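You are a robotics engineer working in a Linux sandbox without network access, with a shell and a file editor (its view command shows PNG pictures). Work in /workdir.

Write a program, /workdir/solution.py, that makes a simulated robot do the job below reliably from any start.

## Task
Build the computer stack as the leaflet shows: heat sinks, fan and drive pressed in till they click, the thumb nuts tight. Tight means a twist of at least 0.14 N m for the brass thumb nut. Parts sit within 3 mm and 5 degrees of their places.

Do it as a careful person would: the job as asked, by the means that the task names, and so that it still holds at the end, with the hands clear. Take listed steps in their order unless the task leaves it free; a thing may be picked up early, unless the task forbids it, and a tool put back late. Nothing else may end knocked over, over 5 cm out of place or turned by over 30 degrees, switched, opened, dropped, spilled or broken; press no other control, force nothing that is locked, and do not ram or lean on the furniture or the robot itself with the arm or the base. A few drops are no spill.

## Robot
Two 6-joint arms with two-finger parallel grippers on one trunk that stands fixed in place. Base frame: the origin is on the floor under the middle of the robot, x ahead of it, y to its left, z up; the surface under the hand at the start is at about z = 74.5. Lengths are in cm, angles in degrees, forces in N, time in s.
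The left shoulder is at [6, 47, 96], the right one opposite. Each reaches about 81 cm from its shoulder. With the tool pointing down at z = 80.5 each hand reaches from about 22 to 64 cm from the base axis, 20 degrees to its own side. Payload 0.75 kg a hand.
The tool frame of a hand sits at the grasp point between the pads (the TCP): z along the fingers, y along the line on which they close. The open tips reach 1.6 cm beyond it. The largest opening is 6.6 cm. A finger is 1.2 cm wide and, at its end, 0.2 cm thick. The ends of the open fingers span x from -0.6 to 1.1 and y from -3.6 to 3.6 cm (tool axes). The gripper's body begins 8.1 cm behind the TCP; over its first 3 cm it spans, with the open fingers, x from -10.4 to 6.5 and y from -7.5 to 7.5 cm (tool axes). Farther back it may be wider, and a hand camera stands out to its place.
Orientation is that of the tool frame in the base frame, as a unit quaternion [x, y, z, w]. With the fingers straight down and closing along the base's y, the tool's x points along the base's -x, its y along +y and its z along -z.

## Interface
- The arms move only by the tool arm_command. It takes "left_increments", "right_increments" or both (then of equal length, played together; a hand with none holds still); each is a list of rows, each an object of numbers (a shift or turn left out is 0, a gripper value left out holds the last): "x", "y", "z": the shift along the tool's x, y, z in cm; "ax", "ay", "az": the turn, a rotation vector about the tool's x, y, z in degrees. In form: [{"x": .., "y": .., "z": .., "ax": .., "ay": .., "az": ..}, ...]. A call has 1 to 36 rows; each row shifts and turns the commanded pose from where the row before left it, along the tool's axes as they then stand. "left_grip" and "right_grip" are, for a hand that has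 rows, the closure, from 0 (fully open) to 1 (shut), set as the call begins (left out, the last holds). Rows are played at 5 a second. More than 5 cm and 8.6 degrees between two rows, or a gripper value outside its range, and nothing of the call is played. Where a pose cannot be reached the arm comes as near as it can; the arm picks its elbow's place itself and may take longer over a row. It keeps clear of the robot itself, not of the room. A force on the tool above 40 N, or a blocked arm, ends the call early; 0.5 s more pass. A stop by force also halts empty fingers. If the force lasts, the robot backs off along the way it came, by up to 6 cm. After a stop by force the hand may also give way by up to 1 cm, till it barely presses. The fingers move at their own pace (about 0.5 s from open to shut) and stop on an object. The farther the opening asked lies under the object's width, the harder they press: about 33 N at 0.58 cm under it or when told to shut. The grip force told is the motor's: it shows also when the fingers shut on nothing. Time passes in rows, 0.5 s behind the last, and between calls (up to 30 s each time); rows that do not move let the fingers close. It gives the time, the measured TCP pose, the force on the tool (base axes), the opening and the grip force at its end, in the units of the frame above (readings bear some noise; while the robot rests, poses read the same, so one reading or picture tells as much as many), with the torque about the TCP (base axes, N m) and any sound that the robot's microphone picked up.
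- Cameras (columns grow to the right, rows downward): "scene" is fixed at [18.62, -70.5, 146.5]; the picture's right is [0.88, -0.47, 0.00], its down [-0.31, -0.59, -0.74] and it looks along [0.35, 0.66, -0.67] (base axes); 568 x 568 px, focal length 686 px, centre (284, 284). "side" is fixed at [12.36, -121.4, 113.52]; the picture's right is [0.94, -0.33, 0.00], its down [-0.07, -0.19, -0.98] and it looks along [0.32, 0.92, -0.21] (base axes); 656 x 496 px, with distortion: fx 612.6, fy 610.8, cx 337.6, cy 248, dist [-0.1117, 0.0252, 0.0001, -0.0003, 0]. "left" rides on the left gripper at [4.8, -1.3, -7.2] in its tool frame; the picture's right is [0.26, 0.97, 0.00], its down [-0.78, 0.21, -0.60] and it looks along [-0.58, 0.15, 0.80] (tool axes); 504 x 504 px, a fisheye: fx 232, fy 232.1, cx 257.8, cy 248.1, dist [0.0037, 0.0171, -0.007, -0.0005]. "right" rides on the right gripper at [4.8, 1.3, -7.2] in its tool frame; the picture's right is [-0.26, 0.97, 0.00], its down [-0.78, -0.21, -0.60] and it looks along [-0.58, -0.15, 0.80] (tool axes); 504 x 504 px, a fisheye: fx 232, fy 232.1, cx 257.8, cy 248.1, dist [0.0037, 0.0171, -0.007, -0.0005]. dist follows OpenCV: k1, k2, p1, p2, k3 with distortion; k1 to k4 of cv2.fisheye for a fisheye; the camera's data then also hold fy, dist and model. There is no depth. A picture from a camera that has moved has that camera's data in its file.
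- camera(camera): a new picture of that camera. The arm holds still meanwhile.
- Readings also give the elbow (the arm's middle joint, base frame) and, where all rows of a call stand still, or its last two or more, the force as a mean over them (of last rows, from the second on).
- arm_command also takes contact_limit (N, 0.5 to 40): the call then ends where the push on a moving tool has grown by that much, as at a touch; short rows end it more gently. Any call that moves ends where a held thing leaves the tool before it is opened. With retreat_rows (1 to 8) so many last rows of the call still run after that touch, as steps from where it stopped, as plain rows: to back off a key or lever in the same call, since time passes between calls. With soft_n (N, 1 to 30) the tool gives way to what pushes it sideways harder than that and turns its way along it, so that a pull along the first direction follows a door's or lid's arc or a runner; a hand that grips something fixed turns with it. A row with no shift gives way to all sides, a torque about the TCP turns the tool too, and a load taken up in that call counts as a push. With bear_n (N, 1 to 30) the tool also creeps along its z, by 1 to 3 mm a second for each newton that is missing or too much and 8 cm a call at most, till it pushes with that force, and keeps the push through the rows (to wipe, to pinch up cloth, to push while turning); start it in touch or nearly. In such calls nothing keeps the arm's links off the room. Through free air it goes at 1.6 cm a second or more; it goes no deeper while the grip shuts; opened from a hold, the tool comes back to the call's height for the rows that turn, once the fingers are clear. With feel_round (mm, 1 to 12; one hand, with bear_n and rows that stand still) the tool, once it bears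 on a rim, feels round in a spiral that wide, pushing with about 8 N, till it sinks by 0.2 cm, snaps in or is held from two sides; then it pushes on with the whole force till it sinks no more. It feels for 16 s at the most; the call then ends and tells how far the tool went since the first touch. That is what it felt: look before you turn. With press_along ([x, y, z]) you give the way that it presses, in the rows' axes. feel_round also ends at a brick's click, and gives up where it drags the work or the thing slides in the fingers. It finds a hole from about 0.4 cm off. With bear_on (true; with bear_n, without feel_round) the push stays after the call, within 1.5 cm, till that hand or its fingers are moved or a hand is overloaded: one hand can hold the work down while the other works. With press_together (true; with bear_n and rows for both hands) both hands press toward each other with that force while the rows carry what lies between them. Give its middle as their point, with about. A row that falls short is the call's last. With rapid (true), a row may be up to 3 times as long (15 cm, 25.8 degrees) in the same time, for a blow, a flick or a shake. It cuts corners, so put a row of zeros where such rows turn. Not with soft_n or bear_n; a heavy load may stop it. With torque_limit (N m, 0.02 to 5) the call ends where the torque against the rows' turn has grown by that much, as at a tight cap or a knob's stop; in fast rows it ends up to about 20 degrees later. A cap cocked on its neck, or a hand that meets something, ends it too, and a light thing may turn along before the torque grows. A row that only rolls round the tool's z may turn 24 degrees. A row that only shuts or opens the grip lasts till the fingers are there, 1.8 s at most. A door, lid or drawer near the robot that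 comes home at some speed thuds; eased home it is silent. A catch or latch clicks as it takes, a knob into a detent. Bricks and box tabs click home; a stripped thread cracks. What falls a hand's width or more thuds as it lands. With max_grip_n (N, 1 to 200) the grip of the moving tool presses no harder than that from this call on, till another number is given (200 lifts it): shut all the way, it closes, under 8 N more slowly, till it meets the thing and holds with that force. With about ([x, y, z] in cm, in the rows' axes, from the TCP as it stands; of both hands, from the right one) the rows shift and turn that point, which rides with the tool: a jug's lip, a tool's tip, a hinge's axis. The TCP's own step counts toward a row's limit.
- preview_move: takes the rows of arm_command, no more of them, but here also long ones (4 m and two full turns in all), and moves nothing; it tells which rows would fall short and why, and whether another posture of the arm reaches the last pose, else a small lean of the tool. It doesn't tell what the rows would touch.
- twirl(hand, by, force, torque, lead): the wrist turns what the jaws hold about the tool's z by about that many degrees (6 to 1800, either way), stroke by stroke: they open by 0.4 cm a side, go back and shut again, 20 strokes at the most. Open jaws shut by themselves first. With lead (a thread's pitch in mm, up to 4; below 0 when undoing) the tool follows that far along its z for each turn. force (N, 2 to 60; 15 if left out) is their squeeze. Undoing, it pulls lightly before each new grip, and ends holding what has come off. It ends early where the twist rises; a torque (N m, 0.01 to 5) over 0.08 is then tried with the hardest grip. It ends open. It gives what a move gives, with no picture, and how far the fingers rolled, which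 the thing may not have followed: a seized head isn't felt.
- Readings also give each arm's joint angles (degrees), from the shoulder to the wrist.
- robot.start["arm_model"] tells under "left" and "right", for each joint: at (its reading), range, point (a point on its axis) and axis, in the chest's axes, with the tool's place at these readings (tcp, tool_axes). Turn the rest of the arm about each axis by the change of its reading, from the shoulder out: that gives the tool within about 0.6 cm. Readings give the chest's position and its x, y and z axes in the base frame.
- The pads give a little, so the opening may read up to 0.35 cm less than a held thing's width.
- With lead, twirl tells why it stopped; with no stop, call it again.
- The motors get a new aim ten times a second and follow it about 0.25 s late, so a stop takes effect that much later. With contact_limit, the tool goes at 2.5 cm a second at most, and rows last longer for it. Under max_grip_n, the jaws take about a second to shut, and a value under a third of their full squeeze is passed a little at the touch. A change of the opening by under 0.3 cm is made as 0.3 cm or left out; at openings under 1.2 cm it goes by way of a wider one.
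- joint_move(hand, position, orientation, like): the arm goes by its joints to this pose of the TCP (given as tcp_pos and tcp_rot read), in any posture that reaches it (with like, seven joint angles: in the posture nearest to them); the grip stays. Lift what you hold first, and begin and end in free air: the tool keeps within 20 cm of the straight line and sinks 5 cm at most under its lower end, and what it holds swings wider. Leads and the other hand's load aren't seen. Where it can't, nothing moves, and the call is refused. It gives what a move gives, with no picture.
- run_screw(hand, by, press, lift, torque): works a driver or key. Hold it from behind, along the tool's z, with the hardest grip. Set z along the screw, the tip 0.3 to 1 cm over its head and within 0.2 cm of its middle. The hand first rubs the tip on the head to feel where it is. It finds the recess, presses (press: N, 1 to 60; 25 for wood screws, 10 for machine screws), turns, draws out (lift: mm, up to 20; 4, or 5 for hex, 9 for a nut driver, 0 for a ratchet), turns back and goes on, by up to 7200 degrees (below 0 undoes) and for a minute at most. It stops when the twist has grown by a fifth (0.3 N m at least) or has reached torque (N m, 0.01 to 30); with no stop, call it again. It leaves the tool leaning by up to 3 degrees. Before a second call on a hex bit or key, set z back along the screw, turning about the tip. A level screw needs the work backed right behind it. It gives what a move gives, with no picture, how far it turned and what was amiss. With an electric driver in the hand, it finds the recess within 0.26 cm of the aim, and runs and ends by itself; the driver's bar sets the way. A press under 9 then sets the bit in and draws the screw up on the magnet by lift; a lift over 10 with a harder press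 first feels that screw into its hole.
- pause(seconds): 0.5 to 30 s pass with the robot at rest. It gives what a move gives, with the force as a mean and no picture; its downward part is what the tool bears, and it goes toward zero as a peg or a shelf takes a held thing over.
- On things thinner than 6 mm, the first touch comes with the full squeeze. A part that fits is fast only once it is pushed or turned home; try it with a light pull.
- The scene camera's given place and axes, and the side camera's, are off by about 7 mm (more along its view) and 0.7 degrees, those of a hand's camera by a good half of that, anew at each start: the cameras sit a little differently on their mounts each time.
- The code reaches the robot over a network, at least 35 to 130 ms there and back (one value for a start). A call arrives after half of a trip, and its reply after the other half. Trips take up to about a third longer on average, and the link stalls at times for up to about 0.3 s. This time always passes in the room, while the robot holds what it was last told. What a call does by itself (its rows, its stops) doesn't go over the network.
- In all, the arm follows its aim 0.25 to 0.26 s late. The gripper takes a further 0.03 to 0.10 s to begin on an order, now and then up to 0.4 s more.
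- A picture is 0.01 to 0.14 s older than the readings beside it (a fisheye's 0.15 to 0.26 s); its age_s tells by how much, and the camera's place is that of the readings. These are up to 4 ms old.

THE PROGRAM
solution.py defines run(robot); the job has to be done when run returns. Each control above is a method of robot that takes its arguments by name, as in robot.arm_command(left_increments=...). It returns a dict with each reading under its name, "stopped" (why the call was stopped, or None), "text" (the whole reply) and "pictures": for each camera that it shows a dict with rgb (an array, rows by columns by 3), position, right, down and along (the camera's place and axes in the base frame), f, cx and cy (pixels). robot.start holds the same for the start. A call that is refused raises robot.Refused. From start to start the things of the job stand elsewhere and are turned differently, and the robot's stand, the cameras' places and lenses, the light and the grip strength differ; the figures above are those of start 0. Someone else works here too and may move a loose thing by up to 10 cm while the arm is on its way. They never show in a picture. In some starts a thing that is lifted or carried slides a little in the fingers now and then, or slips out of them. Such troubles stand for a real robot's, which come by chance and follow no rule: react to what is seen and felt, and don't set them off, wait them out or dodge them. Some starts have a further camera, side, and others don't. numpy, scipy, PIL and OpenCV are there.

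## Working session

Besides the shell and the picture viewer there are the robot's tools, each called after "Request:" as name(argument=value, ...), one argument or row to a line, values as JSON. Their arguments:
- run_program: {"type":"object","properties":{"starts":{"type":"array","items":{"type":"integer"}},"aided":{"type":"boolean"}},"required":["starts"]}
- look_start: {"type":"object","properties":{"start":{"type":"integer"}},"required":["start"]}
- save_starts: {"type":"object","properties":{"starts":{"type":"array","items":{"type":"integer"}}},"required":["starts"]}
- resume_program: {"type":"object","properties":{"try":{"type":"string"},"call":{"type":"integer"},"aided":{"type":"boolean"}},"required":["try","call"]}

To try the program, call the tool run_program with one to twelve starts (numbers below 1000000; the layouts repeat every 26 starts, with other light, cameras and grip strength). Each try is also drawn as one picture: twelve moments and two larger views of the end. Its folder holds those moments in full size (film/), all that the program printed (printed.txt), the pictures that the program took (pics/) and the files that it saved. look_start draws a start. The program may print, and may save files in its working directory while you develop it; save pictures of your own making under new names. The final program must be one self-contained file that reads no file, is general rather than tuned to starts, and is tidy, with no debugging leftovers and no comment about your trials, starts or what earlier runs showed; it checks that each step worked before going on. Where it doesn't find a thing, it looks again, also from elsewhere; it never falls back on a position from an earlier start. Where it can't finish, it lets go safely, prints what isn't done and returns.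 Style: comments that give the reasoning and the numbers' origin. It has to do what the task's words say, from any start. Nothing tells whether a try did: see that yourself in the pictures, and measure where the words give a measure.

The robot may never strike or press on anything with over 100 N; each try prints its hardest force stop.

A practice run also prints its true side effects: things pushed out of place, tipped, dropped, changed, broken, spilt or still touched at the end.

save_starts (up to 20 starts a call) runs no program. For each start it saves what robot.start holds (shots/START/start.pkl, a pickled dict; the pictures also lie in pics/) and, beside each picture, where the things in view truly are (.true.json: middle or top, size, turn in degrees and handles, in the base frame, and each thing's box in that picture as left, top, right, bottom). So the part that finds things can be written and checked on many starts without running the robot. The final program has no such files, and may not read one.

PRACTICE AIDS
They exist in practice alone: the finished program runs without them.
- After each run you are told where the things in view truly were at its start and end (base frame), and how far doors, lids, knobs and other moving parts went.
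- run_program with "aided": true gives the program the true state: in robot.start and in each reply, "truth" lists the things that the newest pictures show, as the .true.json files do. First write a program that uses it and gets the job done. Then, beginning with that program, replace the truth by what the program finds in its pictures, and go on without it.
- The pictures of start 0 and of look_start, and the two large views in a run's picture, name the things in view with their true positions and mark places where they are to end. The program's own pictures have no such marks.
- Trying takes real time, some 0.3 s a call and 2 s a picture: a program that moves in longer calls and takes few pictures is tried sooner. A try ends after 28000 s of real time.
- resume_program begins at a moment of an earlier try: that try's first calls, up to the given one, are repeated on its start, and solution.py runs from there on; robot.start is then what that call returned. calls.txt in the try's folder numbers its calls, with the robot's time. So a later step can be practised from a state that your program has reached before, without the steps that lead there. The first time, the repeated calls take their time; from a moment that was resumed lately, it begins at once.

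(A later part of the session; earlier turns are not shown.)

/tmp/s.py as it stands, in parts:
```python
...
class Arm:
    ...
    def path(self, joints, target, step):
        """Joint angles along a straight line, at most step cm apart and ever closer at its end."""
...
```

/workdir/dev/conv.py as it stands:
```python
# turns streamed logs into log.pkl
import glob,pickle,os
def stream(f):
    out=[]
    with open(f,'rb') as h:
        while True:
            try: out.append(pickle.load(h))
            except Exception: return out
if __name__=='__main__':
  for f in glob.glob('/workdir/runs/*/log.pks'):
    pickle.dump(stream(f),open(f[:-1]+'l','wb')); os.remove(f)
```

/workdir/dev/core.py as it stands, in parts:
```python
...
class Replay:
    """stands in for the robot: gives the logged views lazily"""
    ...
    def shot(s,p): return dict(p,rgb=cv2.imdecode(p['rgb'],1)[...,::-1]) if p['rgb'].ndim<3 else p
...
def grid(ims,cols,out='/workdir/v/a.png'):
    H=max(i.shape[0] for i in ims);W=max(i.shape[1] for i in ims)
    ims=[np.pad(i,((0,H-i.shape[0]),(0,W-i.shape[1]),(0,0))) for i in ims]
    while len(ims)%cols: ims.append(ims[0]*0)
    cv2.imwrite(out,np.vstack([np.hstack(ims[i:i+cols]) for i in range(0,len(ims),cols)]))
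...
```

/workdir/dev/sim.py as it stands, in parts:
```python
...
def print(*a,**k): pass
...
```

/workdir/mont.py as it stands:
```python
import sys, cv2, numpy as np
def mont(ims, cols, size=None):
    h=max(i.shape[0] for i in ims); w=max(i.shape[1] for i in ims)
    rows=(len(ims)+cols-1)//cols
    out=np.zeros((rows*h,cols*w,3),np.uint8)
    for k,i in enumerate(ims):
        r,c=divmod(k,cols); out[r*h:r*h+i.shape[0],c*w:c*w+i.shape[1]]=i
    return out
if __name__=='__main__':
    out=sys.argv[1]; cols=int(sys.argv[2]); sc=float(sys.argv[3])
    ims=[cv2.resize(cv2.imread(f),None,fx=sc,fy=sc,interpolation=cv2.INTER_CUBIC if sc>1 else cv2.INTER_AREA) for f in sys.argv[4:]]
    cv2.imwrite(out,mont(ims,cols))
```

Request:
run_program(
  starts=[100,101,102,103,104,105,106,107,108,109,110,111],
  aided=true,
)

```text
start 100: the program ran to its end; ended at 1857 s after 1043 calls; force stops 0; side effects: none; picture: runs/038_start100/film.png
truly, at the start (base frame, cm): stack frame middle [52.5, 15.8, 78.2], turned -114.0 degrees; main board middle [39.0, 43.2, 76.2], turned 97.0 degrees; add-on board middle [50.7, 37.6, 76.2], turned -94.0 degrees; vented top panel middle [59.9, 36.9, 75.8], turned -94.0 degrees; long spacer middle [41.3, -24.5, 76.0], turned 154.0 degrees; short spacer middle [28.6, 5.3, 75.6], turned 75.0 degrees; long spacer middle [47.2, -5.3, 76.6], turned 41.0 degrees; short spacer middle [33.8, -25.8, 75.6], turned 26.0 degrees; long spacer middle [49.0, 4.1, 76.0], turned 75.0 degrees; short spacer middle [63.9, 2.2, 75.6], turned -162.0 degrees; long spacer middle [40.5, -21.2, 76.0], turned 78.0 degrees; short spacer middle [63.4, -14.2, 75.6], turned 143.0 degrees; large heat sink middle [40.0, 26.6, 75.3],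 turned -40.0 degrees; small heat sink middle [39.2, -5.5, 75.2], turned -126.0 degrees; small fan middle [41.2, 8.4, 75.1], turned 53.0 degrees; finned drive middle [59.6, 0.2, 75.1], turned -17.0 degrees
truly, at the end (base frame, cm): stack frame middle [48.1, 22.5, 78.2], turned -171.0 degrees; main board middle [48.1, 22.5, 77.1], turned -171.0 degrees; add-on board middle [48.1, 22.5, 79.1], turned -172.0 degrees; vented top panel middle [48.1, 22.6, 81.1], turned -171.0 degrees; long spacer middle [53.3, 25.5, 77.1], turned -124.0 degrees; short spacer middle [53.3, 25.5, 79.8], turned -82.0 degrees; long spacer middle [54.0, 21.2, 77.1], turned 112.0 degrees; short spacer middle [42.2, 23.9, 79.8], turned -77.0 degrees; long spacer middle [43.0, 19.6, 77.1], turned -51.0 degrees; short spacer middle [42.8, 19.5, 79.8], turned 85.0 degrees; long spacer middle [42.3, 23.9, 77.1], turned -30.0 degrees; short spacer middle [53.9, 21.2, 79.8], turned 153.0 degrees; large heat sink middle [49.2, 21.7, 77.3], turned 9.0 degrees; small heat sink middle [44.9, 21.9, 77.2], turned -81.0 degrees; small fan middle [50.3, 22.9, 79.4], turned -172.0 degrees; finned drive middle [45.4, 22.2, 79.4], turned -172.0 degrees
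main board: the short spacer can't be reached
long spacer: the long spacer has slid in the fingers
drive: the drive slipped out of the fingers
short spacer: the short spacer isn't where it was
thumb nut: the thumb nut slipped out of the fingers
calls 1044 sim 1858 real 2617 cpu 290 mem 259

start 101: the program ran to its end; ended at 3664 s after 1273 calls; force stops 0; side effects: none; picture: runs/038_start101/film.png
truly, at the start (base frame, cm): stack frame middle [40.3, 18.9, 78.2], turned 80.0 degrees; main board middle [38.0, 35.0, 76.6], turned -91.0 degrees; add-on board middle [46.8, 40.8, 76.2], turned -75.0 degrees; vented top panel middle [55.7, 43.2, 75.8], turned -75.0 degrees; long spacer middle [57.0, 9.1, 76.0], turned 40.0 degrees; short spacer middle [53.0, 25.9, 75.6], turned 66.0 degrees; long spacer middle [32.4, 7.0, 76.0], turned 46.0 degrees; short spacer middle [49.1, -9.2, 76.2], turned 19.0 degrees; long spacer middle [48.3, -18.8, 76.0], turned 67.0 degrees; short spacer middle [29.6, -2.4, 75.6], turned 66.0 degrees; long spacer middle [53.2, 0.6, 76.0], turned -117.0 degrees; short spacer middle [57.1, -8.3, 75.6], turned 114.0 degrees; large heat sink middle [49.1, 10.8, 75.3], turned 79.0 degrees; small heat sink middle [33.0, -12.6, 75.2], turned 69.0 degrees; small fan middle [34.4, -7.7, 75.1], turned 167.0 degrees; finned drive middle [28.1, -12.6, 75.1], turned -75.0 degrees
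truly, at the end (base frame, cm): stack frame middle [40.3, 18.9, 78.2], turned 80.0 degrees; main board middle [40.4, 18.9, 77.1], turned 80.0 degrees; add-on board middle [46.8, 40.8, 76.2], turned -75.0 degrees; vented top panel middle [55.7, 43.2, 75.8], turned -75.0 degrees; long spacer middle [57.0, 9.1, 76.0], turned 40.0 degrees; short spacer middle [53.0, 25.9, 75.6], turned 66.0 degrees; long spacer middle [32.4, 7.0, 76.0], turned 46.0 degrees; short spacer middle [49.1, -9.2, 76.2], turned 19.0 degrees; long spacer middle [48.3, -18.8, 76.0], turned 67.0 degrees; short spacer middle [29.6, -2.4, 75.6], turned 66.0 degrees; long spacer middle [53.2, 0.6, 76.0], turned -117.0 degrees; short spacer middle [57.1, -8.3, 75.6], turned 114.0 degrees; large heat sink middle [39.2, 18.1, 77.3], turned -10.0 degrees; small heat sink middle [27.8, -13.1, 76.4], turned 78.0 degrees; small fan middle [34.4, -7.7, 75.1], turned 167.0 degrees; finned drive middle [28.1, -12.6, 75.1], turned -75.0 degrees
large heat sink: the large heat sink slipped out of the fingers
small heat sink: the small heat sink isn't where it was
small heat sink: the small heat sink slipped out of the fingers
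small heat sink: no small heat sink can be seen
small heat sink: no small heat sink can be seen
small heat sink: the arm was stopped
small heat sink: no small heat sink can be seen
small heat sink: no small heat sink can be seen
small heat sink: no small heat sink can be seen
small heat sink: no small heat sink can be seen
small heat sink: no small heat sink can be seen
not done: small heat sink, long spacer, long spacer, long spacer, long spacer, add-on board, fan, drive, short spacer, short spacer, short spacer, short spacer, top panel, thumb nut, thumb nut, thumb nut, thumb nut
calls 1274 sim 3664 real 3638 cpu 929 mem 283

start 102: the program ran to its end; ended at 1928 s after 1106 calls; force stops 0; side effects: none; picture: runs/038_start102/film.png
truly, at the start (base frame, cm): stack frame middle [49.5, 10.0, 78.2], turned -90.0 degrees; main board middle [35.7, 41.1, 75.4], turned 129.0 degrees; add-on board middle [48.4, 29.1, 76.2], turned -80.0 degrees; vented top panel middle [57.5, 30.6, 75.8], turned -80.0 degrees; long spacer middle [43.0, -2.5, 76.0], turned -110.0 degrees; short spacer middle [54.0, -23.7, 75.6], turned 112.0 degrees; long spacer middle [38.7, -10.7, 76.0], turned -15.0 degrees; short spacer middle [33.1, -19.3, 75.6], turned 94.0 degrees; long spacer middle [60.9, 9.6, 76.0], turned -85.0 degrees; short spacer middle [58.8, -11.6, 75.6], turned 150.0 degrees; long spacer middle [58.6, -20.0, 76.0], turned 36.0 degrees; short spacer middle [59.8, 3.5, 75.6], turned 107.0 degrees; large heat sink middle [31.1, 10.4, 75.3], turned -9.0 degrees; small heat sink middle [47.6, -1.2, 75.2], turned 111.0 degrees; small fan middle [61.8, 16.9, 75.1], turned -177.0 degrees; finned drive middle [36.5, 4.0, 75.1], turned 159.0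 degrees
truly, at the end (base frame, cm): stack frame middle [43.3, 14.1, 78.2], turned -149.0 degrees; main board middle [43.3, 14.1, 77.1], turned -149.0 degrees; add-on board middle [43.2, 14.1, 79.1], turned -149.0 degrees; vented top panel middle [43.3, 14.1, 81.1], turned -149.0 degrees; long spacer middle [49.2, 15.1, 77.1], turned -48.0 degrees; short spacer middle [37.3, 13.2, 79.8], turned 36.0 degrees; long spacer middle [37.4, 13.2, 77.1], turned -119.0 degrees; short spacer middle [46.9, 18.9, 79.8], turned -146.0 degrees; long spacer middle [39.6, 9.4, 77.1], turned 153.0 degrees; short spacer middle [49.2, 15.1, 79.8], turned -134.0 degrees; long spacer middle [47.0, 18.8, 77.1], turned 179.0 degrees; short spacer middle [39.6, 9.3, 79.8], turned -60.0 degrees; large heat sink middle [44.7, 13.8, 77.3], turned -149.0 degrees; small heat sink middle [40.7, 12.3, 77.2], turned -149.0 degrees; small fan middle [45.2, 15.3, 79.4], turned -149.0 degrees; finned drive middle [40.9, 12.7, 79.4], turned 31.0 degrees
main board: the thumb nut slipped out of the fingers
small heat sink: the small heat sink slipped out of the fingers
calls 1107 sim 1928 real 2745 cpu 327 mem 263

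start 103: the program ran to its end; ended at 2329 s after 1363 calls; force stops 0; side effects: none; picture: runs/038_start103/film.png
truly, at the start (base frame, cm): stack frame middle [54.4, 6.5, 78.2], turned -68.0 degrees; main board middle [36.1, 23.7, 76.3], turned -59.0 degrees; add-on board middle [47.3, 27.5, 76.2], turned -92.0 degrees; vented top panel middle [56.5, 27.1, 75.8], turned -92.0 degrees; long spacer middle [39.6, 6.1, 76.0], turned -170.0 degrees; short spacer middle [63.3, -10.4, 75.6], turned -105.0 degrees; long spacer middle [61.8, -15.9, 76.0], turned -144.0 degrees; short spacer middle [34.0, -25.7, 75.6], turned -100.0 degrees; long spacer middle [40.0, 9.7, 76.0], turned -165.0 degrees; short spacer middle [39.6, 14.3, 75.6], turned -79.0 degrees; long spacer middle [51.4, -28.7, 76.0], turned 106.0 degrees; short spacer middle [40.0, -5.1, 75.6], turned -129.0 degrees; large heat sink middle [37.8, -21.0, 75.3], turned 59.0 degrees; small heat sink middle [49.8, -6.2, 75.2], turned 147.0 degrees; small fan middle [36.8, 40.3, 75.1], turned -62.0 degrees; finned drive middle [31.9, -0.7, 75.1], turned 179.0 degrees
truly, at the end (base frame, cm): stack frame middle [37.6, 10.9, 78.2], turned -69.0 degrees; main board middle [37.5, 10.9, 77.1], turned -68.0 degrees; add-on board middle [37.5, 10.9, 79.1], turned -69.0 degrees; vented top panel middle [37.6, 10.9, 81.1], turned 111.0 degrees; long spacer middle [37.6, 4.8, 77.1], turned -61.0 degrees; short spacer middle [41.6, 6.5, 79.8], turned -115.0 degrees; long spacer middle [41.6, 6.5, 77.1], turned -108.0 degrees; short spacer middle [37.6, 4.9, 79.8], turned -105.0 degrees; long spacer middle [33.5, 15.2, 77.1], turned 81.0 degrees; short spacer middle [33.5, 15.3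, 79.8], turned 108.0 degrees; long spacer middle [37.5, 16.9, 77.1], turned -69.0 degrees; short spacer middle [37.6, 16.9, 79.8], turned 161.0 degrees; large heat sink middle [38.1, 12.2, 77.3], turned 22.0 degrees; small heat sink middle [38.9, 8.0, 77.2], turned 112.0 degrees; small fan middle [36.7, 13.1, 79.4], turned -159.0 degrees; finned drive middle [38.5, 8.4, 79.4], turned 111.0 degrees
large heat sink: the large heat sink slipped out of the fingers
small heat sink: the small heat sink slipped out of the fingers
small heat sink: the arm was stopped
small heat sink: the small heat sink has slid in the fingers
small heat sink: the arm was stopped
small heat sink: the arm was stopped
thumb nut: the thumb nut isn't where it was
thumb nut: the thumb nut slipped out of the fingers
calls 1364 sim 2329 real 3038 cpu 388 mem 268

start 104: the program ran to its end; ended at 1246 s after 422 calls; force stops 0; side effects: none; picture: runs/038_start104/film.png
truly, at the start (base frame, cm): stack frame middle [50.8, -1.0, 78.2], turned -80.0 degrees; main board middle [32.6, 3.1, 75.4], turned 6.0 degrees; add-on board middle [51.2, 26.5, 76.2], turned -98.0 degrees; vented top panel middle [60.4, 25.3, 75.8], turned -98.0 degrees; long spacer middle [61.3, 11.9, 76.0], turned -70.0 degrees; short spacer middle [40.1, -28.4, 75.6], turned 113.0 degrees; long spacer middle [60.8, 1.7, 76.0], turned -64.0 degrees; short spacer middle [39.0, 11.3, 75.6], turned 70.0 degrees; long spacer middle [62.5, -7.7, 76.0], turned -110.0 degrees; short spacer middle [58.2, -27.9, 75.6], turned -86.0 degrees; long spacer middle [62.2, -28.0, 76.0], turned 24.0 degrees; short spacer middle [58.5, -23.2, 75.6], turned 0.0 degrees; large heat sink middle [29.5, -10.9,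 75.3], turned -12.0 degrees; small heat sink middle [39.6, -34.0, 75.2], turned 66.0 degrees; small fan middle [44.6, 14.5, 75.1], turned 41.0 degrees; finned drive middle [40.0, -3.8, 75.1], turned 65.0 degrees
truly, at the end (base frame, cm): stack frame middle [43.0, 13.1, 78.2], turned -52.0 degrees; main board middle [42.9, 13.1, 77.1], turned -52.0 degrees; add-on board middle [51.2, 26.5, 76.2], turned -98.0 degrees; vented top panel middle [60.4, 25.3, 75.8], turned -98.0 degrees; long spacer middle [61.3, 11.9, 76.0], turned -70.0 degrees; short spacer middle [40.1, -28.4, 75.6], turned 113.0 degrees; long spacer middle [60.8, 1.7, 76.0], turned -64.0 degrees; short spacer middle [29.1, 11.4, 75.6], turned 74.0 degrees; long spacer middle [62.5, -7.7, 76.0], turned -110.0 degrees; short spacer middle [58.2, -27.9, 75.6], turned -86.0 degrees; long spacer middle [62.2, -28.0, 76.0], turned 24.0 degrees; short spacer middle [58.5, -23.2, 75.6], turned 0.0 degrees; large heat sink middle [40.6, 11.6, 78.7], turned -42.0 degrees; small heat sink middle [39.6, -34.0, 75.2], turned 66.0 degrees; small fan middle [30.7, 23.3, 75.1], turned 30.0 degrees; finned drive middle [40.0, -3.8, 75.1], turned 65.0 degrees
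large heat sink: the large heat sink slipped out of the fingers
large heat sink: the large heat sink isn't where it was
large heat sink: the large heat sink isn't where it was
large heat sink: the large heat sink isn't where it was
large heat sink: the large heat sink can't be reached
large heat sink: the large heat sink can't be reached
large heat sink: the large heat sink can't be reached
large heat sink: the large heat sink can't be reached
large heat sink: the large heat sink can't be reached
large heat sink: the large heat sink can't be reached
not done: large heat sink, small heat sink, long spacer, long spacer, long spacer, long spacer, add-on board, fan, drive, short spacer, short spacer, short spacer, short spacer, top panel, thumb nut, thumb nut, thumb nut, thumb nut
calls 423 sim 1246 real 2103 cpu 406 mem 271

start 105: the program ran to its end; ended at 2450 s after 1262 calls; force stops 0; side effects: none; picture: runs/038_start105/film.png
truly, at the start (base frame, cm): stack frame middle [55.5, 2.7, 78.2], turned -175.0 degrees; main board middle [34.6, 43.7, 75.4], turned -116.0 degrees; add-on board middle [44.1, 34.5, 76.2], turned -95.0 degrees; vented top panel middle [53.2, 33.7, 75.8], turned -95.0 degrees; long spacer middle [40.8, -2.9, 76.0], turned 63.0 degrees; short spacer middle [64.0, 15.5, 75.6], turned -106.0 degrees; long spacer middle [54.3, 11.1, 76.0], turned -15.0 degrees; short spacer middle [53.4, 19.4, 75.6], turned 18.0 degrees; long spacer middle [44.9, -24.5, 76.0], turned 119.0 degrees; short spacer middle [41.5, -10.3, 75.6], turned 100.0 degrees; long spacer middle [65.9, -6.1, 76.0], turned 126.0 degrees; short spacer middle [31.1, 7.3, 75.6], turned -48.0 degrees; large heat sink middle [39.5, 20.2, 75.3],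 turned -93.0 degrees; small heat sink middle [58.4, -13.6, 75.2], turned -94.0 degrees; small fan middle [43.2, 8.2, 75.1], turned -119.0 degrees; finned drive middle [33.0, 18.8, 75.1], turned 22.0 degrees
truly, at the end (base frame, cm): stack frame middle [40.0, 11.2, 78.2], turned 127.0 degrees; main board middle [39.9, 11.2, 77.1], turned 127.0 degrees; add-on board middle [40.0, 11.2, 79.1], turned 127.0 degrees; vented top panel middle [39.9, 11.2, 81.1], turned 127.0 degrees; long spacer middle [41.6, 5.4, 77.1], turned 144.0 degrees; short spacer middle [34.8, 14.4, 79.8], turned 40.0 degrees; long spacer middle [45.1, 8.1, 77.1], turned -130.0 degrees; short spacer middle [45.1, 8.0, 79.8], turned 175.0 degrees; long spacer middle [38.3, 16.9, 77.1], turned -69.0 degrees; short spacer middle [41.6, 5.4, 79.8], turned 111.0 degrees; long spacer middle [34.8, 14.3, 77.1], turned -79.0 degrees; short spacer middle [38.4, 17.0, 79.8], turned 110.0 degrees; large heat sink middle [39.7, 9.8, 77.3], turned 127.0 degrees; small heat sink middle [37.8, 13.6, 77.2], turned -53.0 degrees; small fan middle [41.3, 9.4, 79.4], turned -53.0 degrees; finned drive middle [38.3, 13.4, 79.4], turned 127.0 degrees
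main board: the drive slipped out of the fingers
main board: the thumb nut slipped out of the fingers
main board: the thumb nut slipped out of the fingers
large heat sink: the large heat sink slipped out of the fingers
thumb nut: the thumb nut slipped out of the fingers
thumb nut: the thumb nut isn't where it was
thumb nut: the thumb nut isn't where it was
thumb nut: the thumb nut slipped out of the fingers
thumb nut: the thumb nut isn't where it was
thumb nut: the thumb nut isn't where it was
thumb nut: the thumb nut isn't where it was
thumb nut: the thumb nut isn't where it was
thumb nut: the thumb nut isn't where it was
thumb nut: the thumb nut isn't where it was
not done: thumb nut
calls 1263 sim 2450 real 3175 cpu 531 mem 292

start 106: the program ran to its end; ended at 3952 s after 1333 calls; force stops 0; side effects: none; picture: runs/038_start106/film.png
truly, at the start (base frame, cm): stack frame middle [51.7, 20.3, 78.2], turned -93.0 degrees; main board middle [37.6, 51.3, 75.4], turned -93.0 degrees; add-on board middle [51.7, 39.1, 76.2], turned -86.0 degrees; vented top panel middle [60.9, 39.7, 75.8], turned -86.0 degrees; long spacer middle [37.8, 25.7, 76.0], turned 84.0 degrees; short spacer middle [54.0, -14.7, 75.6], turned 126.0 degrees; long spacer middle [33.5, -9.0, 76.0], turned 88.0 degrees; short spacer middle [64.8, 18.6, 75.6], turned 104.0 degrees; long spacer middle [41.0, 14.5, 76.0], turned -14.0 degrees; short spacer middle [40.5, 10.6, 75.6], turned -132.0 degrees; long spacer middle [52.4, 2.0, 76.6], turned 66.0 degrees; short spacer middle [55.4, 0.0, 76.2], turned 89.0 degrees; large heat sink middle [42.4, 29.0, 75.3], turned -112.0 degrees; small heat sink middle [31.7, 10.7, 75.2], turned 72.0 degrees; small fan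 middle [30.4, 32.0, 75.1], turned -68.0 degrees; finned drive middle [61.6, 11.7, 75.1], turned 26.0 degrees
truly, at the end (base frame, cm): stack frame middle [50.4, 21.2, 78.2], turned -104.0 degrees; main board middle [50.4, 21.2, 77.1], turned -103.0 degrees; add-on board middle [51.7, 39.1, 76.2], turned -86.0 degrees; vented top panel middle [60.9, 39.7, 75.8], turned -86.0 degrees; long spacer middle [37.8, 25.7, 76.0], turned 84.0 degrees; short spacer middle [54.0, -14.7, 75.6], turned 126.0 degrees; long spacer middle [33.5, -9.0, 76.0], turned 88.0 degrees; short spacer middle [64.8, 18.6, 75.6], turned 104.0 degrees; long spacer middle [41.0, 14.5, 76.0], turned -14.0 degrees; short spacer middle [40.5, 10.6, 75.6], turned -132.0 degrees; long spacer middle [52.4, 2.0, 76.6], turned 66.0 degrees; short spacer middle [55.4, 0.0, 76.2], turned 89.0 degrees; large heat sink middle [51.2, 23.1, 77.7], turned 174.0 degrees; small heat sink middle [31.7, 10.7, 75.2], turned 72.0 degrees; small fan middle [30.4, 32.0, 75.1], turned -68.0 degrees; finned drive middle [66.0, 6.2, 75.1], turned 24.0 degrees
main board: the drive isn't where it was
main board: the drive isn't where it was
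large heat sink: the large heat sink slipped out of the fingers
large heat sink: no large heat sink can be seen
large heat sink: no large heat sink can be seen
large heat sink: no large heat sink can be seen
large heat sink: no large heat sink can be seen
large heat sink: no large heat sink can be seen
large heat sink: no large heat sink can be seen
large heat sink: the arm was stopped
large heat sink: no large heat sink can be seen
large heat sink: no large heat sink can be seen
not done: large heat sink, small heat sink, long spacer, long spacer, long spacer, long spacer, add-on board, fan, drive, short spacer, short spacer, short spacer, short spacer, top panel, thumb nut, thumb nut, thumb nut, thumb nut
calls 1334 sim 3952 real 3970 cpu 1040 mem 279

start 107: the program ran to its end; ended at 2093 s after 1152 calls; force stops 0; side effects: none; picture: runs/038_start107/film.png
truly, at the start (base frame, cm): stack frame middle [55.6, 15.5, 78.2], turned 91.0 degrees; main board middle [36.5, 28.7, 75.4], turned -29.0 degrees; add-on board middle [42.8, 52.0, 76.2], turned -90.0 degrees; vented top panel middle [52.0, 51.9, 75.8], turned -90.0 degrees; long spacer middle [55.8, 41.7, 76.0], turned 59.0 degrees; short spacer middle [43.8, -0.7, 76.2], turned 59.0 degrees; long spacer middle [56.9, 3.2, 76.0], turned 1.0 degrees; short spacer middle [38.4, 17.8, 75.6], turned -97.0 degrees; long spacer middle [34.3, 19.3, 76.0], turned -7.0 degrees; short spacer middle [36.7, -8.7, 75.6], turned -24.0 degrees; long spacer middle [44.0, 34.0, 76.0], turned 178.0 degrees; short spacer middle [55.8, -0.2, 75.6], turned -102.0 degrees; large heat sink middle [48.7, 35.6, 75.3], turned 9.0 degrees; small heat sink middle [33.2, 5.6, 75.2], turned -91.0 degrees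; small fan middle [27.3, 36.4, 75.1], turned -99.0 degrees; finned drive middle [35.0, -1.4, 75.1], turned -94.0 degrees
truly, at the end (base frame, cm): stack frame middle [49.2, 25.8, 78.2], turned 99.0 degrees; main board middle [49.1, 25.7, 77.1], turned 99.0 degrees; add-on board middle [49.1, 25.7, 79.1], turned 99.0 degrees; vented top panel middle [49.2, 25.8, 81.1], turned -81.0 degrees; long spacer middle [52.2, 20.6, 77.1], turned -51.0 degrees; short spacer middle [47.9, 19.9, 79.8], turned 39.0 degrees; long spacer middle [46.0, 30.9, 77.1], turned -133.0 degrees; short spacer middle [52.2, 20.6, 79.8], turned 108.0 degrees; long spacer middle [50.4, 31.6, 77.1], turned 119.0 degrees; short spacer middle [50.4, 31.7, 79.8], turned 88.0 degrees; long spacer middle [47.9, 19.9, 77.1], turned -8.0 degrees; short spacer middle [46.1, 31.0, 79.8], turned 76.0 degrees; large heat sink middle [48.3, 24.6, 77.3], turned 99.0 degrees; small heat sink middle [48.4, 28.9, 77.2], turned -80.0 degrees; small fan middle [49.5, 23.4, 79.4], turned -81.0 degrees; finned drive middle [48.7, 28.4, 79.4], turned 99.0 degrees
main board: the large heat sink slipped out of the fingers
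small heat sink: the small heat sink slipped out of the fingers
fan: the fan slipped out of the fingers
short spacer: the short spacer has slid in the fingers
thumb nut: the thumb nut slipped out of the fingers
calls 1153 sim 2093 real 2960 cpu 333 mem 264

start 108: the program ran to its end; ended at 2078 s after 1109 calls; force stops 0; side effects: none; picture: runs/038_start108/film.png
truly, at the start (base frame, cm): stack frame middle [51.1, 10.3, 78.2], turned 99.0 degrees; main board middle [39.9, 19.0, 76.5], turned 66.0 degrees; add-on board middle [46.3, 35.0, 76.2], turned -69.0 degrees; vented top panel middle [54.9, 38.3, 75.8], turned -69.0 degrees; long spacer middle [61.4, -17.8, 76.0], turned 40.0 degrees; short spacer middle [43.3, 5.8, 75.6], turned 61.0 degrees; long spacer middle [38.2, 6.0, 76.0], turned -27.0 degrees; short spacer middle [40.5, -21.6, 75.6], turned -61.0 degrees; long spacer middle [59.8, 12.6, 76.0], turned 85.0 degrees; short spacer middle [61.7, -23.0, 75.6], turned 85.0 degrees; long spacer middle [41.1, -16.9, 76.0], turned 42.0 degrees; short spacer middle [48.7, -24.3, 75.6], turned -96.0 degrees; large heat sink middle [29.0, -5.9, 75.3], turned 3.0 degrees; small heat sink middle [42.1, -13.4, 75.2], turned -106.0 degrees; small fan middle [37.6, 21.0, 75.1], turned -86.0 degrees; finned drive middle [37.5, 10.8, 75.1], turned -68.0 degrees
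truly, at the end (base frame, cm): stack frame middle [48.6, 17.4, 78.2], turned 41.0 degrees; main board middle [48.6, 17.4, 77.1], turned 41.0 degrees; add-on board middle [48.6, 17.4, 79.1], turned 40.0 degrees; vented top panel middle [48.7, 17.4, 81.1], turned -140.0 degrees; long spacer middle [43.0, 15.4, 77.1], turned -25.0 degrees; short spacer middle [45.9, 12.1, 79.8], turned -113.0 degrees; long spacer middle [45.8, 12.1, 77.1], turned -107.0 degrees; short spacer middle [54.4, 19.3, 79.8], turned 18.0 degrees; long spacer middle [51.5, 22.7, 77.1], turned 171.0 degrees; short spacer middle [51.5, 22.7, 79.8], turned -128.0 degrees; long spacer middle [54.3, 19.3, 77.1], turned 130.0 degrees; short spacer middle [43.0, 15.5, 79.8], turned -158.0 degrees; large heat sink middle [47.2, 17.5, 77.3], turned -139.0 degrees; small heat sink middle [50.9, 19.6, 77.2], turned -139.0 degrees; small fan middle [46.9, 15.9, 79.4], turned -140.0 degrees; finned drive middle [50.7, 19.2, 79.4], turned 40.0 degrees
large heat sink: the large heat sink slipped out of the fingers
small heat sink: the small heat sink slipped out of the fingers
small heat sink: the small heat sink isn't where it was
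drive: the drive slipped out of the fingers
thumb nut: the thumb nut slipped out of the fingers
calls 1110 sim 2078 real 2752 cpu 328 mem 271

start 109: the program ran to its end; ended at 1138 s after 586 calls; force stops 0; side effects: none; picture: runs/038_start109/film.png
truly, at the start (base frame, cm): stack frame middle [57.6, 13.7, 78.2], turned -118.0 degrees; main board middle [32.2, 41.7, 75.4], turned 75.0 degrees; add-on board middle [44.2, 32.3, 76.2], turned -90.0 degrees; vented top panel middle [53.4, 32.3, 75.8], turned -90.0 degrees; long spacer middle [54.2, -1.5, 76.0], turned 85.0 degrees; short spacer middle [58.1, -2.4, 75.6], turned -136.0 degrees; long spacer middle [50.1, -9.7, 76.6], turned -31.0 degrees; short spacer middle [61.7, -0.2, 75.6], turned 48.0 degrees; long spacer middle [51.0, -0.2, 76.0], turned -178.0 degrees; short spacer middle [45.2, 17.0, 75.6], turned 25.0 degrees; long spacer middle [30.7, 14.5, 76.0], turned -41.0 degrees; short spacer middle [41.0, -18.2, 75.6], turned -120.0 degrees; large heat sink middle [38.3, 13.8, 75.3], turned -46.0 degrees; small heat sink middle [33.9, -18.6, 75.2], turned -142.0 degrees; small fan middle [36.4, 20.7, 75.1], turned -70.0 degrees; finned drive middle [46.0, 5.0, 75.1], turned 110.0 degrees
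truly, at the end (base frame, cm): stack frame middle [48.9, 16.3, 78.2], turned -127.0 degrees; main board middle [48.9, 16.3, 77.1], turned -127.0 degrees; add-on board middle [48.9, 16.2, 79.1], turned -127.0 degrees; vented top panel middle [53.4, 32.3, 75.8], turned -90.0 degrees; long spacer middle [47.3, 10.5, 77.1], turned 50.0 degrees; short spacer middle [58.1, -2.4, 75.6], turned -136.0 degrees; long spacer middle [43.8, 13.1, 77.1], turned -97.0 degrees; short spacer middle [61.7, -0.2, 75.6], turned 48.0 degrees; long spacer middle [54.1, 19.4, 77.1], turned -111.0 degrees; short spacer middle [32.7, 8.4, 75.6], turned 12.0 degrees; long spacer middle [50.5, 22.0, 77.1], turned 73.0 degrees; short spacer middle [41.0, -18.2, 75.6], turned -120.0 degrees; large heat sink middle [50.3, 16.5, 77.3], turned 53.0 degrees; small heat sink middle [47.1, 13.6, 77.2], turned 143.0 degrees; small fan middle [50.3, 18.0, 79.4], turned 143.0 degrees; finned drive middle [47.3, 14.1, 79.5], turned -128.0 degrees
main board: the large heat sink slipped out of the fingers
small heat sink: the small heat sink slipped out of the fingers
fan: the fan slipped out of the fingers
drive: the drive didn't click
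drive: the drive slipped out of the fingers
drive: the drive can't be reached
drive: the drive can't be reached
drive: the drive can't be reached
drive: the drive can't be reached
drive: the drive can't be reached
drive: the drive can't be reached
drive: the drive can't be reached
drive: the drive can't be reached
not done: drive, short spacer, short spacer, short spacer, short spacer, top panel, thumb nut, thumb nut, thumb nut, thumb nut
calls 587 sim 1138 real 1992 cpu 316 mem 277

start 110: the program ran to its end; ended at 2050 s after 1167 calls; force stops 0; side effects: none; picture: runs/038_start110/film.png
truly, at the start (base frame, cm): stack frame middle [52.0, 13.4, 78.2], turned -95.0 degrees; main board middle [33.6, 24.4, 76.2], turned -135.0 degrees; add-on board middle [46.2, 30.3, 76.2], turned -88.0 degrees; vented top panel middle [55.4, 30.6, 75.8], turned -88.0 degrees; long spacer middle [60.1, 21.3, 76.0], turned -40.0 degrees; short spacer middle [59.3, -19.3, 75.6], turned 107.0 degrees; long spacer middle [64.2, 12.0, 76.0], turned -49.0 degrees; short spacer middle [29.0, 7.6, 75.6], turned -126.0 degrees; long spacer middle [58.6, -3.9, 76.0], turned -77.0 degrees; short spacer middle [66.5, -25.9, 75.6], turned 37.0 degrees; long spacer middle [40.2, -3.0, 76.0], turned 36.0 degrees; short spacer middle [46.8, -0.3, 75.6], turned 114.0 degrees; large heat sink middle [30.6, -15.1, 75.3], turned 24.0 degrees; small heat sink middle [41.9, -24.0, 75.2], turned 140.0 degrees; small fan middle [35.4, 40.9, 75.1], turned -112.0 degrees; finned drive middle [40.2, 4.3, 75.1], turned 16.0 degrees
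truly, at the end (base frame, cm): stack frame middle [42.2, 15.3, 78.2], turned -72.0 degrees; main board middle [42.2, 15.4, 77.1], turned -72.0 degrees; add-on board middle [42.1, 15.4, 79.1], turned -72.0 degrees; vented top panel middle [42.1, 15.3, 81.1], turned -72.0 degrees; long spacer middle [38.4, 20.0, 77.1], turned -110.0 degrees; short spacer middle [41.7, 9.3, 79.8], turned 88.0 degrees; long spacer middle [42.5, 21.3, 77.1], turned 129.0 degrees; short spacer middle [38.3, 20.0, 79.8], turned 86.0 degrees; long spacer middle [45.9, 10.7, 77.1], turned -148.0 degrees; short spacer middle [45.9, 10.7, 79.8], turned 46.0 degrees; long spacer middle [41.8, 9.4, 77.1], turned -14.0 degrees; short spacer middle [42.5, 21.3, 79.8], turned 31.0 degrees; large heat sink middle [42.8, 16.6, 77.3], turned -162.0 degrees; small heat sink middle [43.4, 12.4, 77.2], turned -162.0 degrees; small fan middle [41.4, 17.6, 79.4], turned 18.0 degrees; finned drive middle [43.0, 12.8, 79.4], turned -72.0 degrees
large heat sink: the large heat sink slipped out of the fingers
large heat sink: the large heat sink was in the way
long spacer: the long spacer has slid in the fingers
fan: the fan slipped out of the fingers
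fan: the fan isn't where it was
calls 1168 sim 2050 real 2776 cpu 296 mem 263

start 111: the program ran to its end; ended at 2114 s after 1198 calls; force stops 1, the hardest at 40 N; side effects: none; picture: runs/038_start111/film.png
truly, at the start (base frame, cm): stack frame middle [46.5, 7.8, 78.2], turned -166.0 degrees; main board middle [44.3, 34.1, 76.5], turned -101.0 degrees; add-on board middle [57.3, 36.5, 76.2], turned -79.0 degrees; vented top panel middle [66.3, 38.3, 75.8], turned -79.0 degrees; long spacer middle [39.1, 18.4, 76.0], turned 30.0 degrees; short spacer middle [28.6, 2.3, 75.6], turned -43.0 degrees; long spacer middle [29.7, -2.3, 76.0], turned 18.0 degrees; short spacer middle [37.4, -18.3, 75.6], turned -66.0 degrees; long spacer middle [52.1, -12.8, 76.6], turned 34.0 degrees; short spacer middle [58.9, 7.2, 75.6], turned 161.0 degrees; long spacer middle [38.7, -6.4, 76.0], turned -38.0 degrees; short spacer middle [57.4, 0.8, 75.6], turned -74.0 degrees; large heat sink middle [34.9, 25.1, 75.3], turned 164.0 degrees; small heat sink middle [51.6, 17.5, 75.2], turned 35.0 degrees; small fan middle [32.9, 15.6, 75.1], turned 118.0 degrees; finned drive middle [50.1, 25.6, 75.1], turned 70.0 degrees
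truly, at the end (base frame, cm): stack frame middle [42.9, 13.4, 78.2], turned 179.0 degrees; main board middle [42.9, 13.4, 77.1], turned 179.0 degrees; add-on board middle [42.8, 13.4, 79.1], turned 179.0 degrees; vented top panel middle [42.9, 13.5, 81.1], turned 179.0 degrees; long spacer middle [37.2, 11.3, 77.1], turned -31.0 degrees; short spacer middle [37.3, 15.7, 79.8], turned 90.0 degrees; long spacer middle [48.5, 15.6, 77.1], turned 115.0 degrees; short spacer middle [48.5, 11.2, 79.8], turned -30.0 degrees; long spacer middle [37.3, 15.7, 77.1], turned -103.0 degrees; short spacer middle [48.5, 15.6, 79.8], turned -91.0 degrees; long spacer middle [48.5, 11.2, 77.1], turned -114.0 degrees; short spacer middle [37.2, 11.3, 79.8], turned -160.0 degrees; large heat sink middle [43.8, 12.4, 77.3], turned 179.0 degrees; small heat sink middle [39.7, 13.2, 77.2], turned 0.0 degrees; small fan middle [45.1, 13.4, 79.4], turned -91.0 degrees; finned drive middle [40.1, 13.5, 79.4], turned 179.0 degrees
large heat sink: the large heat sink slipped out of the fingers
long spacer: the fingers missed the long spacer
long spacer: the long spacer doesn't go into its place
drive: the drive slipped out of the fingers
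thumb nut: the thumb nut slipped out of the fingers
thumb nut: the thumb nut slipped out of the fingers
calls 1199 sim 2114 real 2732 cpu 314 mem 260
```

```bash
cd /workdir; python dev/conv.py; for s in $(seq 100 111); do echo "$s: $(grep -E ' (DROP|TRUTH|flipped) ' runs/038_start$s/notes.txt | sed -E 's/ t[0-9]+ / /; s/ +/ /g; s/heat sink//; s/^[0-9]+ TRUTH//' | tr '\n' ';' | cut -c1-700)"; done
```

```text
100: 363 DROP drive [54.01 3.32 77.6 ] 9.38; [([53.3, 2.8, 75.1], 0)];805 DROP thumb nut [32.56 -5.28 77.87] 0.38; [];
101: 64 DROP large  [44.32 14.68 82.55] 0.88; [([45.0, 12.9, 75.8], 90)];159 DROP small  [ 27.79 -12.93 78.11] 0.57; [([27.8, -13.1, 76.4], 0)];
102: 58 DROP thumb nut [41.82 11.37 77.91] 0.79; [];187 DROP small  [31.93 -1.27 82.36] 0.60; [([32.6, -1.0, 75.2], 0)];
103: 165 DROP large  [36.7 10.3 83.1] 0.49; [([28.1, 17.6, 75.3], 0)];211 DROP small  [38.98 -0.45 78.06] 0.27; [([38.6, 0.4, 75.2], 0)];1029 DROP thumb nut [32.45 -1.98 81.3 ] 0.86; [];
104: 137 DROP large  [40.91 11.93 82.26] 0.23; [([40.6, 11.6, 78.7], 0)];
105: 58 DROP drive [31.95 20.7 78.27] 0.74; [([32.6, 20.9, 75.1], 0)];75 DROP thumb nut [35.14 16.41 78.07] 0.42; [];101 DROP thumb nut [35.13 22.94 78.13] 0.10; [];206 flipped drive [0. 0. 1.] [-1. -0. -0.];213 DROP large  [39.76 14.36 82.3 ] 0.28; [([40.8, 18.7, 75.8], 90)];318 flipped drive [-1. -0. -0.] [0. 0. 1.];
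106: 78 DROP large  [51.76 22.32 83.48] 0.62; [([51.2, 23.1, 77.7], 0)];
107: 49 DROP large  [40.99 38.41 78.65] 0.18; [([40.6, 38.2, 75.3], 0)];156 DROP small  [37.59 11.74 80.62] 0.39; [([37.1, 11.7, 75.2], 0)];336 DROP fan [48.16 25.52 83.09] 0.51; [([44.1, 20.1, 76.0], 152)];353 flipped fan [0. 0. 1.] [-0. -0. -1.];679 DROP thumb nut [44.42 17.98 82.81] 0.67; [];
108: 107 DROP large  [35.62 2.51 82.59] 0.25; [([35.8, 2.6, 75.3], 0)];154 DROP small  [30.67 3.6 78.26] 0.26; [([30.8, 3.4, 75.2], 0)];402 DROP drive [44.32 15.72 83.04] 0.82; [([39.3, 15.3, 75.1], 180)];986 DROP thumb nut [54.63 -4.55 77.83] 1.32; [];
109: 58 DROP large  [38.17 13.66 77.92] 0.52; [([38.2, 13.7, 75.3], 0)];198 DROP small  [41.89 9.8 82.9 ] 0.30; [([42.0, 9.8, 75.2], 0)];409 DROP fan [41.99 19.81 82.91] 0.30; [([42.1, 19.8, 75.1], 0)];491 DROP drive [47.16 14.18 81.32] 0.44; [([47.3, 14.1, 79.5], 0)];
110: 104 DROP large  [34.84 3.82 80.08] 0.48; [([35.0, 3.6, 75.3], 0)];444 DROP fan [37.06 33.99 82.84] 0.87; [([37.5, 37.0, 75.1], 180)];454 flipped fan [0. 0. 1.] [-0. -0. -1.];
111: 96 DROP large  [44.81 11.78 83.09] 0.21; [([48.9, -1.2, 75.3], 0)];455 DROP drive [49.25 24.04 82.43] 0.77; [([49.0, 23.8, 75.1], 0)];784 DROP thumb nut [37. 6.11 82.53] 0.43; [];911 DROP thumb nut [49.97 -9.27 77.83] 2.37; [];
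```

```bash
cd /workdir; grep -n -E " trouble " runs/038_start105/notes.txt | cut -c1-100; n=$(grep -E " trouble the thumb nut slipped" runs/038_start105/notes.txt | sed -n 3p | cut -d' ' -f1); awk -v n=$n '$1>=n-22 && $1<=n+25' runs/038_start105/notes.txt | grep -v -E " (ring|move) " | grep -v -E "track (frame|long|short|top|main|add)" | cut -c1-170
```

```text
187:64 t136 trouble the drive slipped out of the fingers
218:81 t167 trouble the thumb nut slipped out of the fingers
301:107 t230 trouble the thumb nut slipped out of the fingers
580:219 t491 trouble the large heat sink slipped out of the fingers
1766:1090 t1996 trouble the thumb nut slipped out of the fingers
1805:1122 t2083 trouble the thumb nut isn't where it was
1814:1128 t2105 trouble the thumb nut isn't where it was
1872:1180 t2238 trouble the thumb nut slipped out of the fingers
1917:1218 t2344 trouble the thumb nut isn't where it was
1925:1222 t2355 trouble the thumb nut isn't where it was
1933:1226 t2363 trouble the thumb nut isn't where it was
1963:1252 t2426 trouble the thumb nut isn't where it was
1971:1256 t2434 trouble the thumb nut isn't where it was
1979:1260 t2443 trouble the thumb nut isn't where it was
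1069 t1964 closed 1.77 1.90 [-0.07  0.    0.04][ 0.1 -0.2  0. ] True
1071 t1965 load thumb nut sup 0.66 exp 21 sur 1 [-0.04  0.04  0.  ][ 0.3 -0.1 -0. ] [0.31 0.03 2.26]
1073 t1967 load thumb nut sup 0.76 exp 21 sur 0 [-0.01  0.01  0.02][ 0.2 -0.1 -0. ] [0.29 0.03 2.28]
1073 t1967 rest left thumb nut [35.5 -0.5 74.5] 0.02
1081 t1980 track thumb nut sup 0.76 exp 40 sur 0 True
1081 t1980 sides thumb nut [0.76 0.22 0.33][28.8 17.7 21. ]
1081 t1980 grasp left thumb nut [35.6  -0.86 75.1 ] 0.00 0.00
1085 t1988 closed 1.77 1.90 [-0.05 -0.02  0.02][ 0.1 -0.   0.1] True
1087 t1990 load thumb nut sup 0.77 exp 21 sur 1 [-0.06  0.04  0.  ][ 0.3  0.2 -0. ] [0.12 0.03 2.19]
1087 t1990 seat thumb nut 0.56
1088 t1994 call arm_command stopped in row 12 (left hand): the held thing left the tool; the commanded pose is now the measured one stopped in row 12 (left hand): the hel
1090 t1996 trouble the thumb nut slipped out of the fingers
1092 t1999 new thumb nut sup 0.52 exp 40 sur 0 0.75 36.59 [37.66  2.94 74.5 ]
1094 t2006 new thumb nut sup 0.55 exp 40 sur 0 0.75 37.88 [37.69  3.19 74.45]
1097 t2019 new thumb nut sup 0.52 exp 40 sur 0 0.69 37.63 [37.27  2.97 74.38]
```

```bash
cd /workdir; awk '$1>=448 && $1<=500' runs/038_start109/notes.txt | grep -v -E " (ring|track) " | cut -c1-170
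```

```text
448 t802 move left [-0.03 -0.04  0.07] 0.00 [-1.4, 2.1, 1.1] 5.39
449 t804 move left [-0.05  0.07 -0.2 ] 0.00 [0.3, -1.2, 3.7] 5.39
450 t805 move left [ 0.08 -0.17 -0.02] 0.00 [-7.0, 10.5, 2.7] 5.39
451 t807 closed 4.09 4.20 [ 0.07 -0.08 -0.01][0.2 0.2 0. ] True
452 t808 move left [ 0.02  0.02 -0.31] 0.00 [5.7, -9.7, -6.0] 4.09
453 t808 load drive sup 0.74 exp 74 sur 2 [0.04 0.03 0.08][ 0.6  0.1 -0.2] [0.15 0.01 2.33]
453 t808 seat drive 1.92
455 t821 move left [ 0.17  0.04 -0.05] 0.00 [-10.2, 9.2, -0.3] 4.09
456 t821 load drive sup 0.77 exp 74 sur 0 [-0.01 -0.    0.03][-0.3 -0.1  0. ] [0.13 0.01 2.35]
457 t823 move left [ 0.02 -0.02 -0.05] 0.00 [5.4, -4.5, -2.1] 4.09
458 t824 move left [ 0.   -0.05 -0.03] 0.00 [2.4, -2.7, 3.0] 4.09
459 t824 load drive sup 0.71 exp 74 sur 0 [ 0.01 -0.01 -0.01][-0.3 -0.2 -0. ] [0.13 0.01 2.34]
460 t826 move left [-0.09  0.09 -0.11] 0.00 [-3.0, 3.4, 2.1] 4.09
461 t827 move left [0.05 0.01 0.18] 0.00 [0.4, 1.0, 2.2] 4.09
461 t827 settle 1 0.06 [0.05 0.02 0.18]
462 t829 move left [ 0.15 -0.09  0.24] 5 [4.6, -3.9, 14.2] 4.09
462 t829 gap drive 0.24 0.30
463 t830 move left [ 0.13 -0.11  0.15] 0.00 [-0.3, 0.0, -0.5] 4.09
465 t833 move left [-0.01 -0.03 -0.15] 0.00 [0.9, -1.3, -5.6] 5.08
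467 t834 check drive sup 0.78 exp 58 sur 4 [0.08 0.28 0.  ][ 0.3  0.1 -1. ]
468 t836 move left [ 0.04  0.02 -0.01] 0.00 [4.3, -2.6, 1.1] 0.00
469 t837 move left [ 0.04  0.   -0.1 ] 0.00 [0.2, 0.5, 3.0] 0.00
470 t839 move left [ 0.07 -0.05  0.28] 0.00 [-6.6, 5.2, 7.7] 0.00
471 t840 move left [ 0.1  -0.06  0.47] 6 [3.8, -2.5, 16.2] 0.00
471 t840 gap press [ 0.1  -0.06  0.07] 6 [3.8, -2.5, 16.2]
472 t842 move left [ 0.09 -0.06  0.47] 11 [0.1, 0.4, 16.4] 0.00
472 t842 gap press [ 0.09 -0.06  0.07] 11 [0.1, 0.4, 16.4]
473 t843 move left [ 0.1  -0.07  0.46] 16 [1.4, -0.8, 22.7] 0.00
473 t843 gap press [ 0.1  -0.07  0.06] 16 [1.4, -0.8, 22.7]
474 t844 move left [ 0.11 -0.07  0.45] 21 [-4.0, 4.3, 24.8] 0.00
474 t844 gap press [ 0.11 -0.07  0.05] 21 [-4.0, 4.3, 24.8]
475 t846 move left [ 0.12 -0.06  0.45] 26 [-0.6, 0.9, 27.7] 0.00
475 t846 gap press [ 0.12 -0.06  0.05] 26 [-0.6, 0.9, 27.7]
476 t847 move left [ 0.13 -0.07  0.44] 31 [3.1, -3.6, 33.0] 0.00
476 t847 gap press [ 0.13 -0.07  0.04] 31 [3.1, -3.6, 33.0]
477 t849 move left [ 0.12 -0.07  0.44] 36 [0.5, 0.5, 35.4] 0.00
477 t849 gap press [ 0.12 -0.07  0.04] 36 [0.5, 0.5, 35.4]
478 t851 move left [-0.04 -0.08  0.01] 0.00 [1.0, 0.0, -5.8] 0.00
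479 t851 check drive sup 0.76 exp 51 sur 5 [0.06 0.29 0.11][ 0.8  0.  -0.6]
479 t851 trouble the drive didn't click
480 t853 move left [0.06 0.04 0.05] 0.00 [0.8, 0.2, 3.4] 6.61
481 t853 sides drive [0.8  0.13 0.57 0.24 0.54 0.23 0.45 0.12 0.52 0.23 0.59 0.14]
481 t853 grasp left drive [47.35 13.99 79.5 ] 1.41 1.31
482 t856 move left [-0.03  0.01 -0.17] 0.00 [10.1, -8.1, -3.6] 5.39
483 t857 move left [ 0.03 -0.07  0.22] 0.00 [1.0, -0.7, 3.7] 5.39
484 t859 move left [ 0.02 -0.02  0.08] 0.00 [0.2, -0.6, 3.1] 5.39
485 t860 closed 4.09 4.20 [-0.01 -0.01  0.  ][ 0.  -0.  -0.1] True
486 t862 move left [ 0.   -0.03 -0.15] 0.00 [0.5, 0.7, -6.1] 4.09
487 t862 load drive sup 0.76 exp 74 sur 3 [ 0.01 -0.08  0.  ][-3.9 -1.5 -1.5] [0.31 0.07 2.35]
487 t862 seat drive 1.57
488 t864 move left [-0.04 -0.02  0.06] 0.00 [-11.3, 10.2, 0.0] 4.09
489 t864 load drive sup 0.68 exp 74 sur 0 [-0.01  0.01  0.03][-0.1  0.2 -0. ] [0.3  0.09 2.37]
490 t866 move left [ 0.02 -0.02  0.01] 0.00 [-5.4, 4.2, 0.5] 4.09
491 t867 DROP drive [47.16 14.18 81.32] 0.44
495 t870 TRUTH [([47.3, 14.1, 79.5], 0)]
495 t870 move left [-0.17  0.1  -0.34] 0.00 [1.4, -1.6, 1.9] 0.00
496 t872 move left [-0.15  0.03 -0.78] 0.00 [0.6, 0.2, -6.3] 0.00
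497 t873 trouble the drive slipped out of the fingers
498 t877 move left [ 0.01  0.02 -0.18] 0.00 [8.0, -7.1, -2.4] 6.61
500 t885 move left [0.07 0.02 0.05] 0.00 [-11.5, 12.5, -1.7] 6.61
```

```bash
cd /workdir; awk '$1>=453 && $1<=468' runs/038_start109/notes.txt | grep -E " (track frame|nudged)" | cut -c1-170; ls runs/038_start109/fits | awk -F_ '$1>=455 && $1<=490' | tr '\n' ' '; python - <<'E'
exec(open('/workdir/dev/core.py').read())
ims=[cv2.imread(f) for f in sorted(glob.glob('runs/038_start109/fits/*')) if 455<=int(os.path.basename(f)[:4])<=480]
R=Replay('038_start109')
for n in (459,467,479):
    p=R.shot(R.log[n][2]['pictures']['left'])['rgb'][...,::-1]; ims.append(cv2.resize(np.ascontiguousarray(p[100:350,130:380]),(400,400),interpolation=cv2.INTER_CUBIC))
    print(n,[(t['name'],t['centre'],t['yaw'],t['tilt']) for t in R.log[n][2]['truth'] if any(k in t['name'] for k in('drive','add-on','frame'))])
grid(ims,4)
E
```

```text
456 t821 track frame sup 0.73 exp 619 sur 7 True
459 t824 track frame sup 0.63 exp 553 sur 3 True
467 t834 track frame sup 0.64 exp 859 sur 6 True
0456_load_drive.jpg 0456_track_frame.jpg 0459_load_drive.jpg 0459_track_frame.jpg 0467_check_drive.jpg 0467_track_frame.jpg 0479_check_drive.jpg 0479_track_frame.jpg 0481_track_frame.jpg 0487_load_drive.jpg 0489_load_drive.jpg 0489_track_frame.jpg 459 [('stack frame', [48.9, 16.3, 78.2], -127.0, 0), ('add-on board', [48.8, 16.3, 79.1], -127.0, 0), ('finned drive', [47.3, 14.2, 80.8], -127.0, 0)]
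467 [('stack frame', [48.9, 16.3, 78.2], -127.0, 0), ('add-on board', [48.9, 16.2, 79.1], -127.0, 0), ('finned drive', [47.5, 13.9, 79.6], -126.0, 5)]
479 [('stack frame', [48.9, 16.3, 78.2], -127.0, 0), ('add-on board', [48.9, 16.2, 79.1], -127.0, 0), ('finned drive', [47.5, 13.9, 79.6], -126.0, 5)]
```

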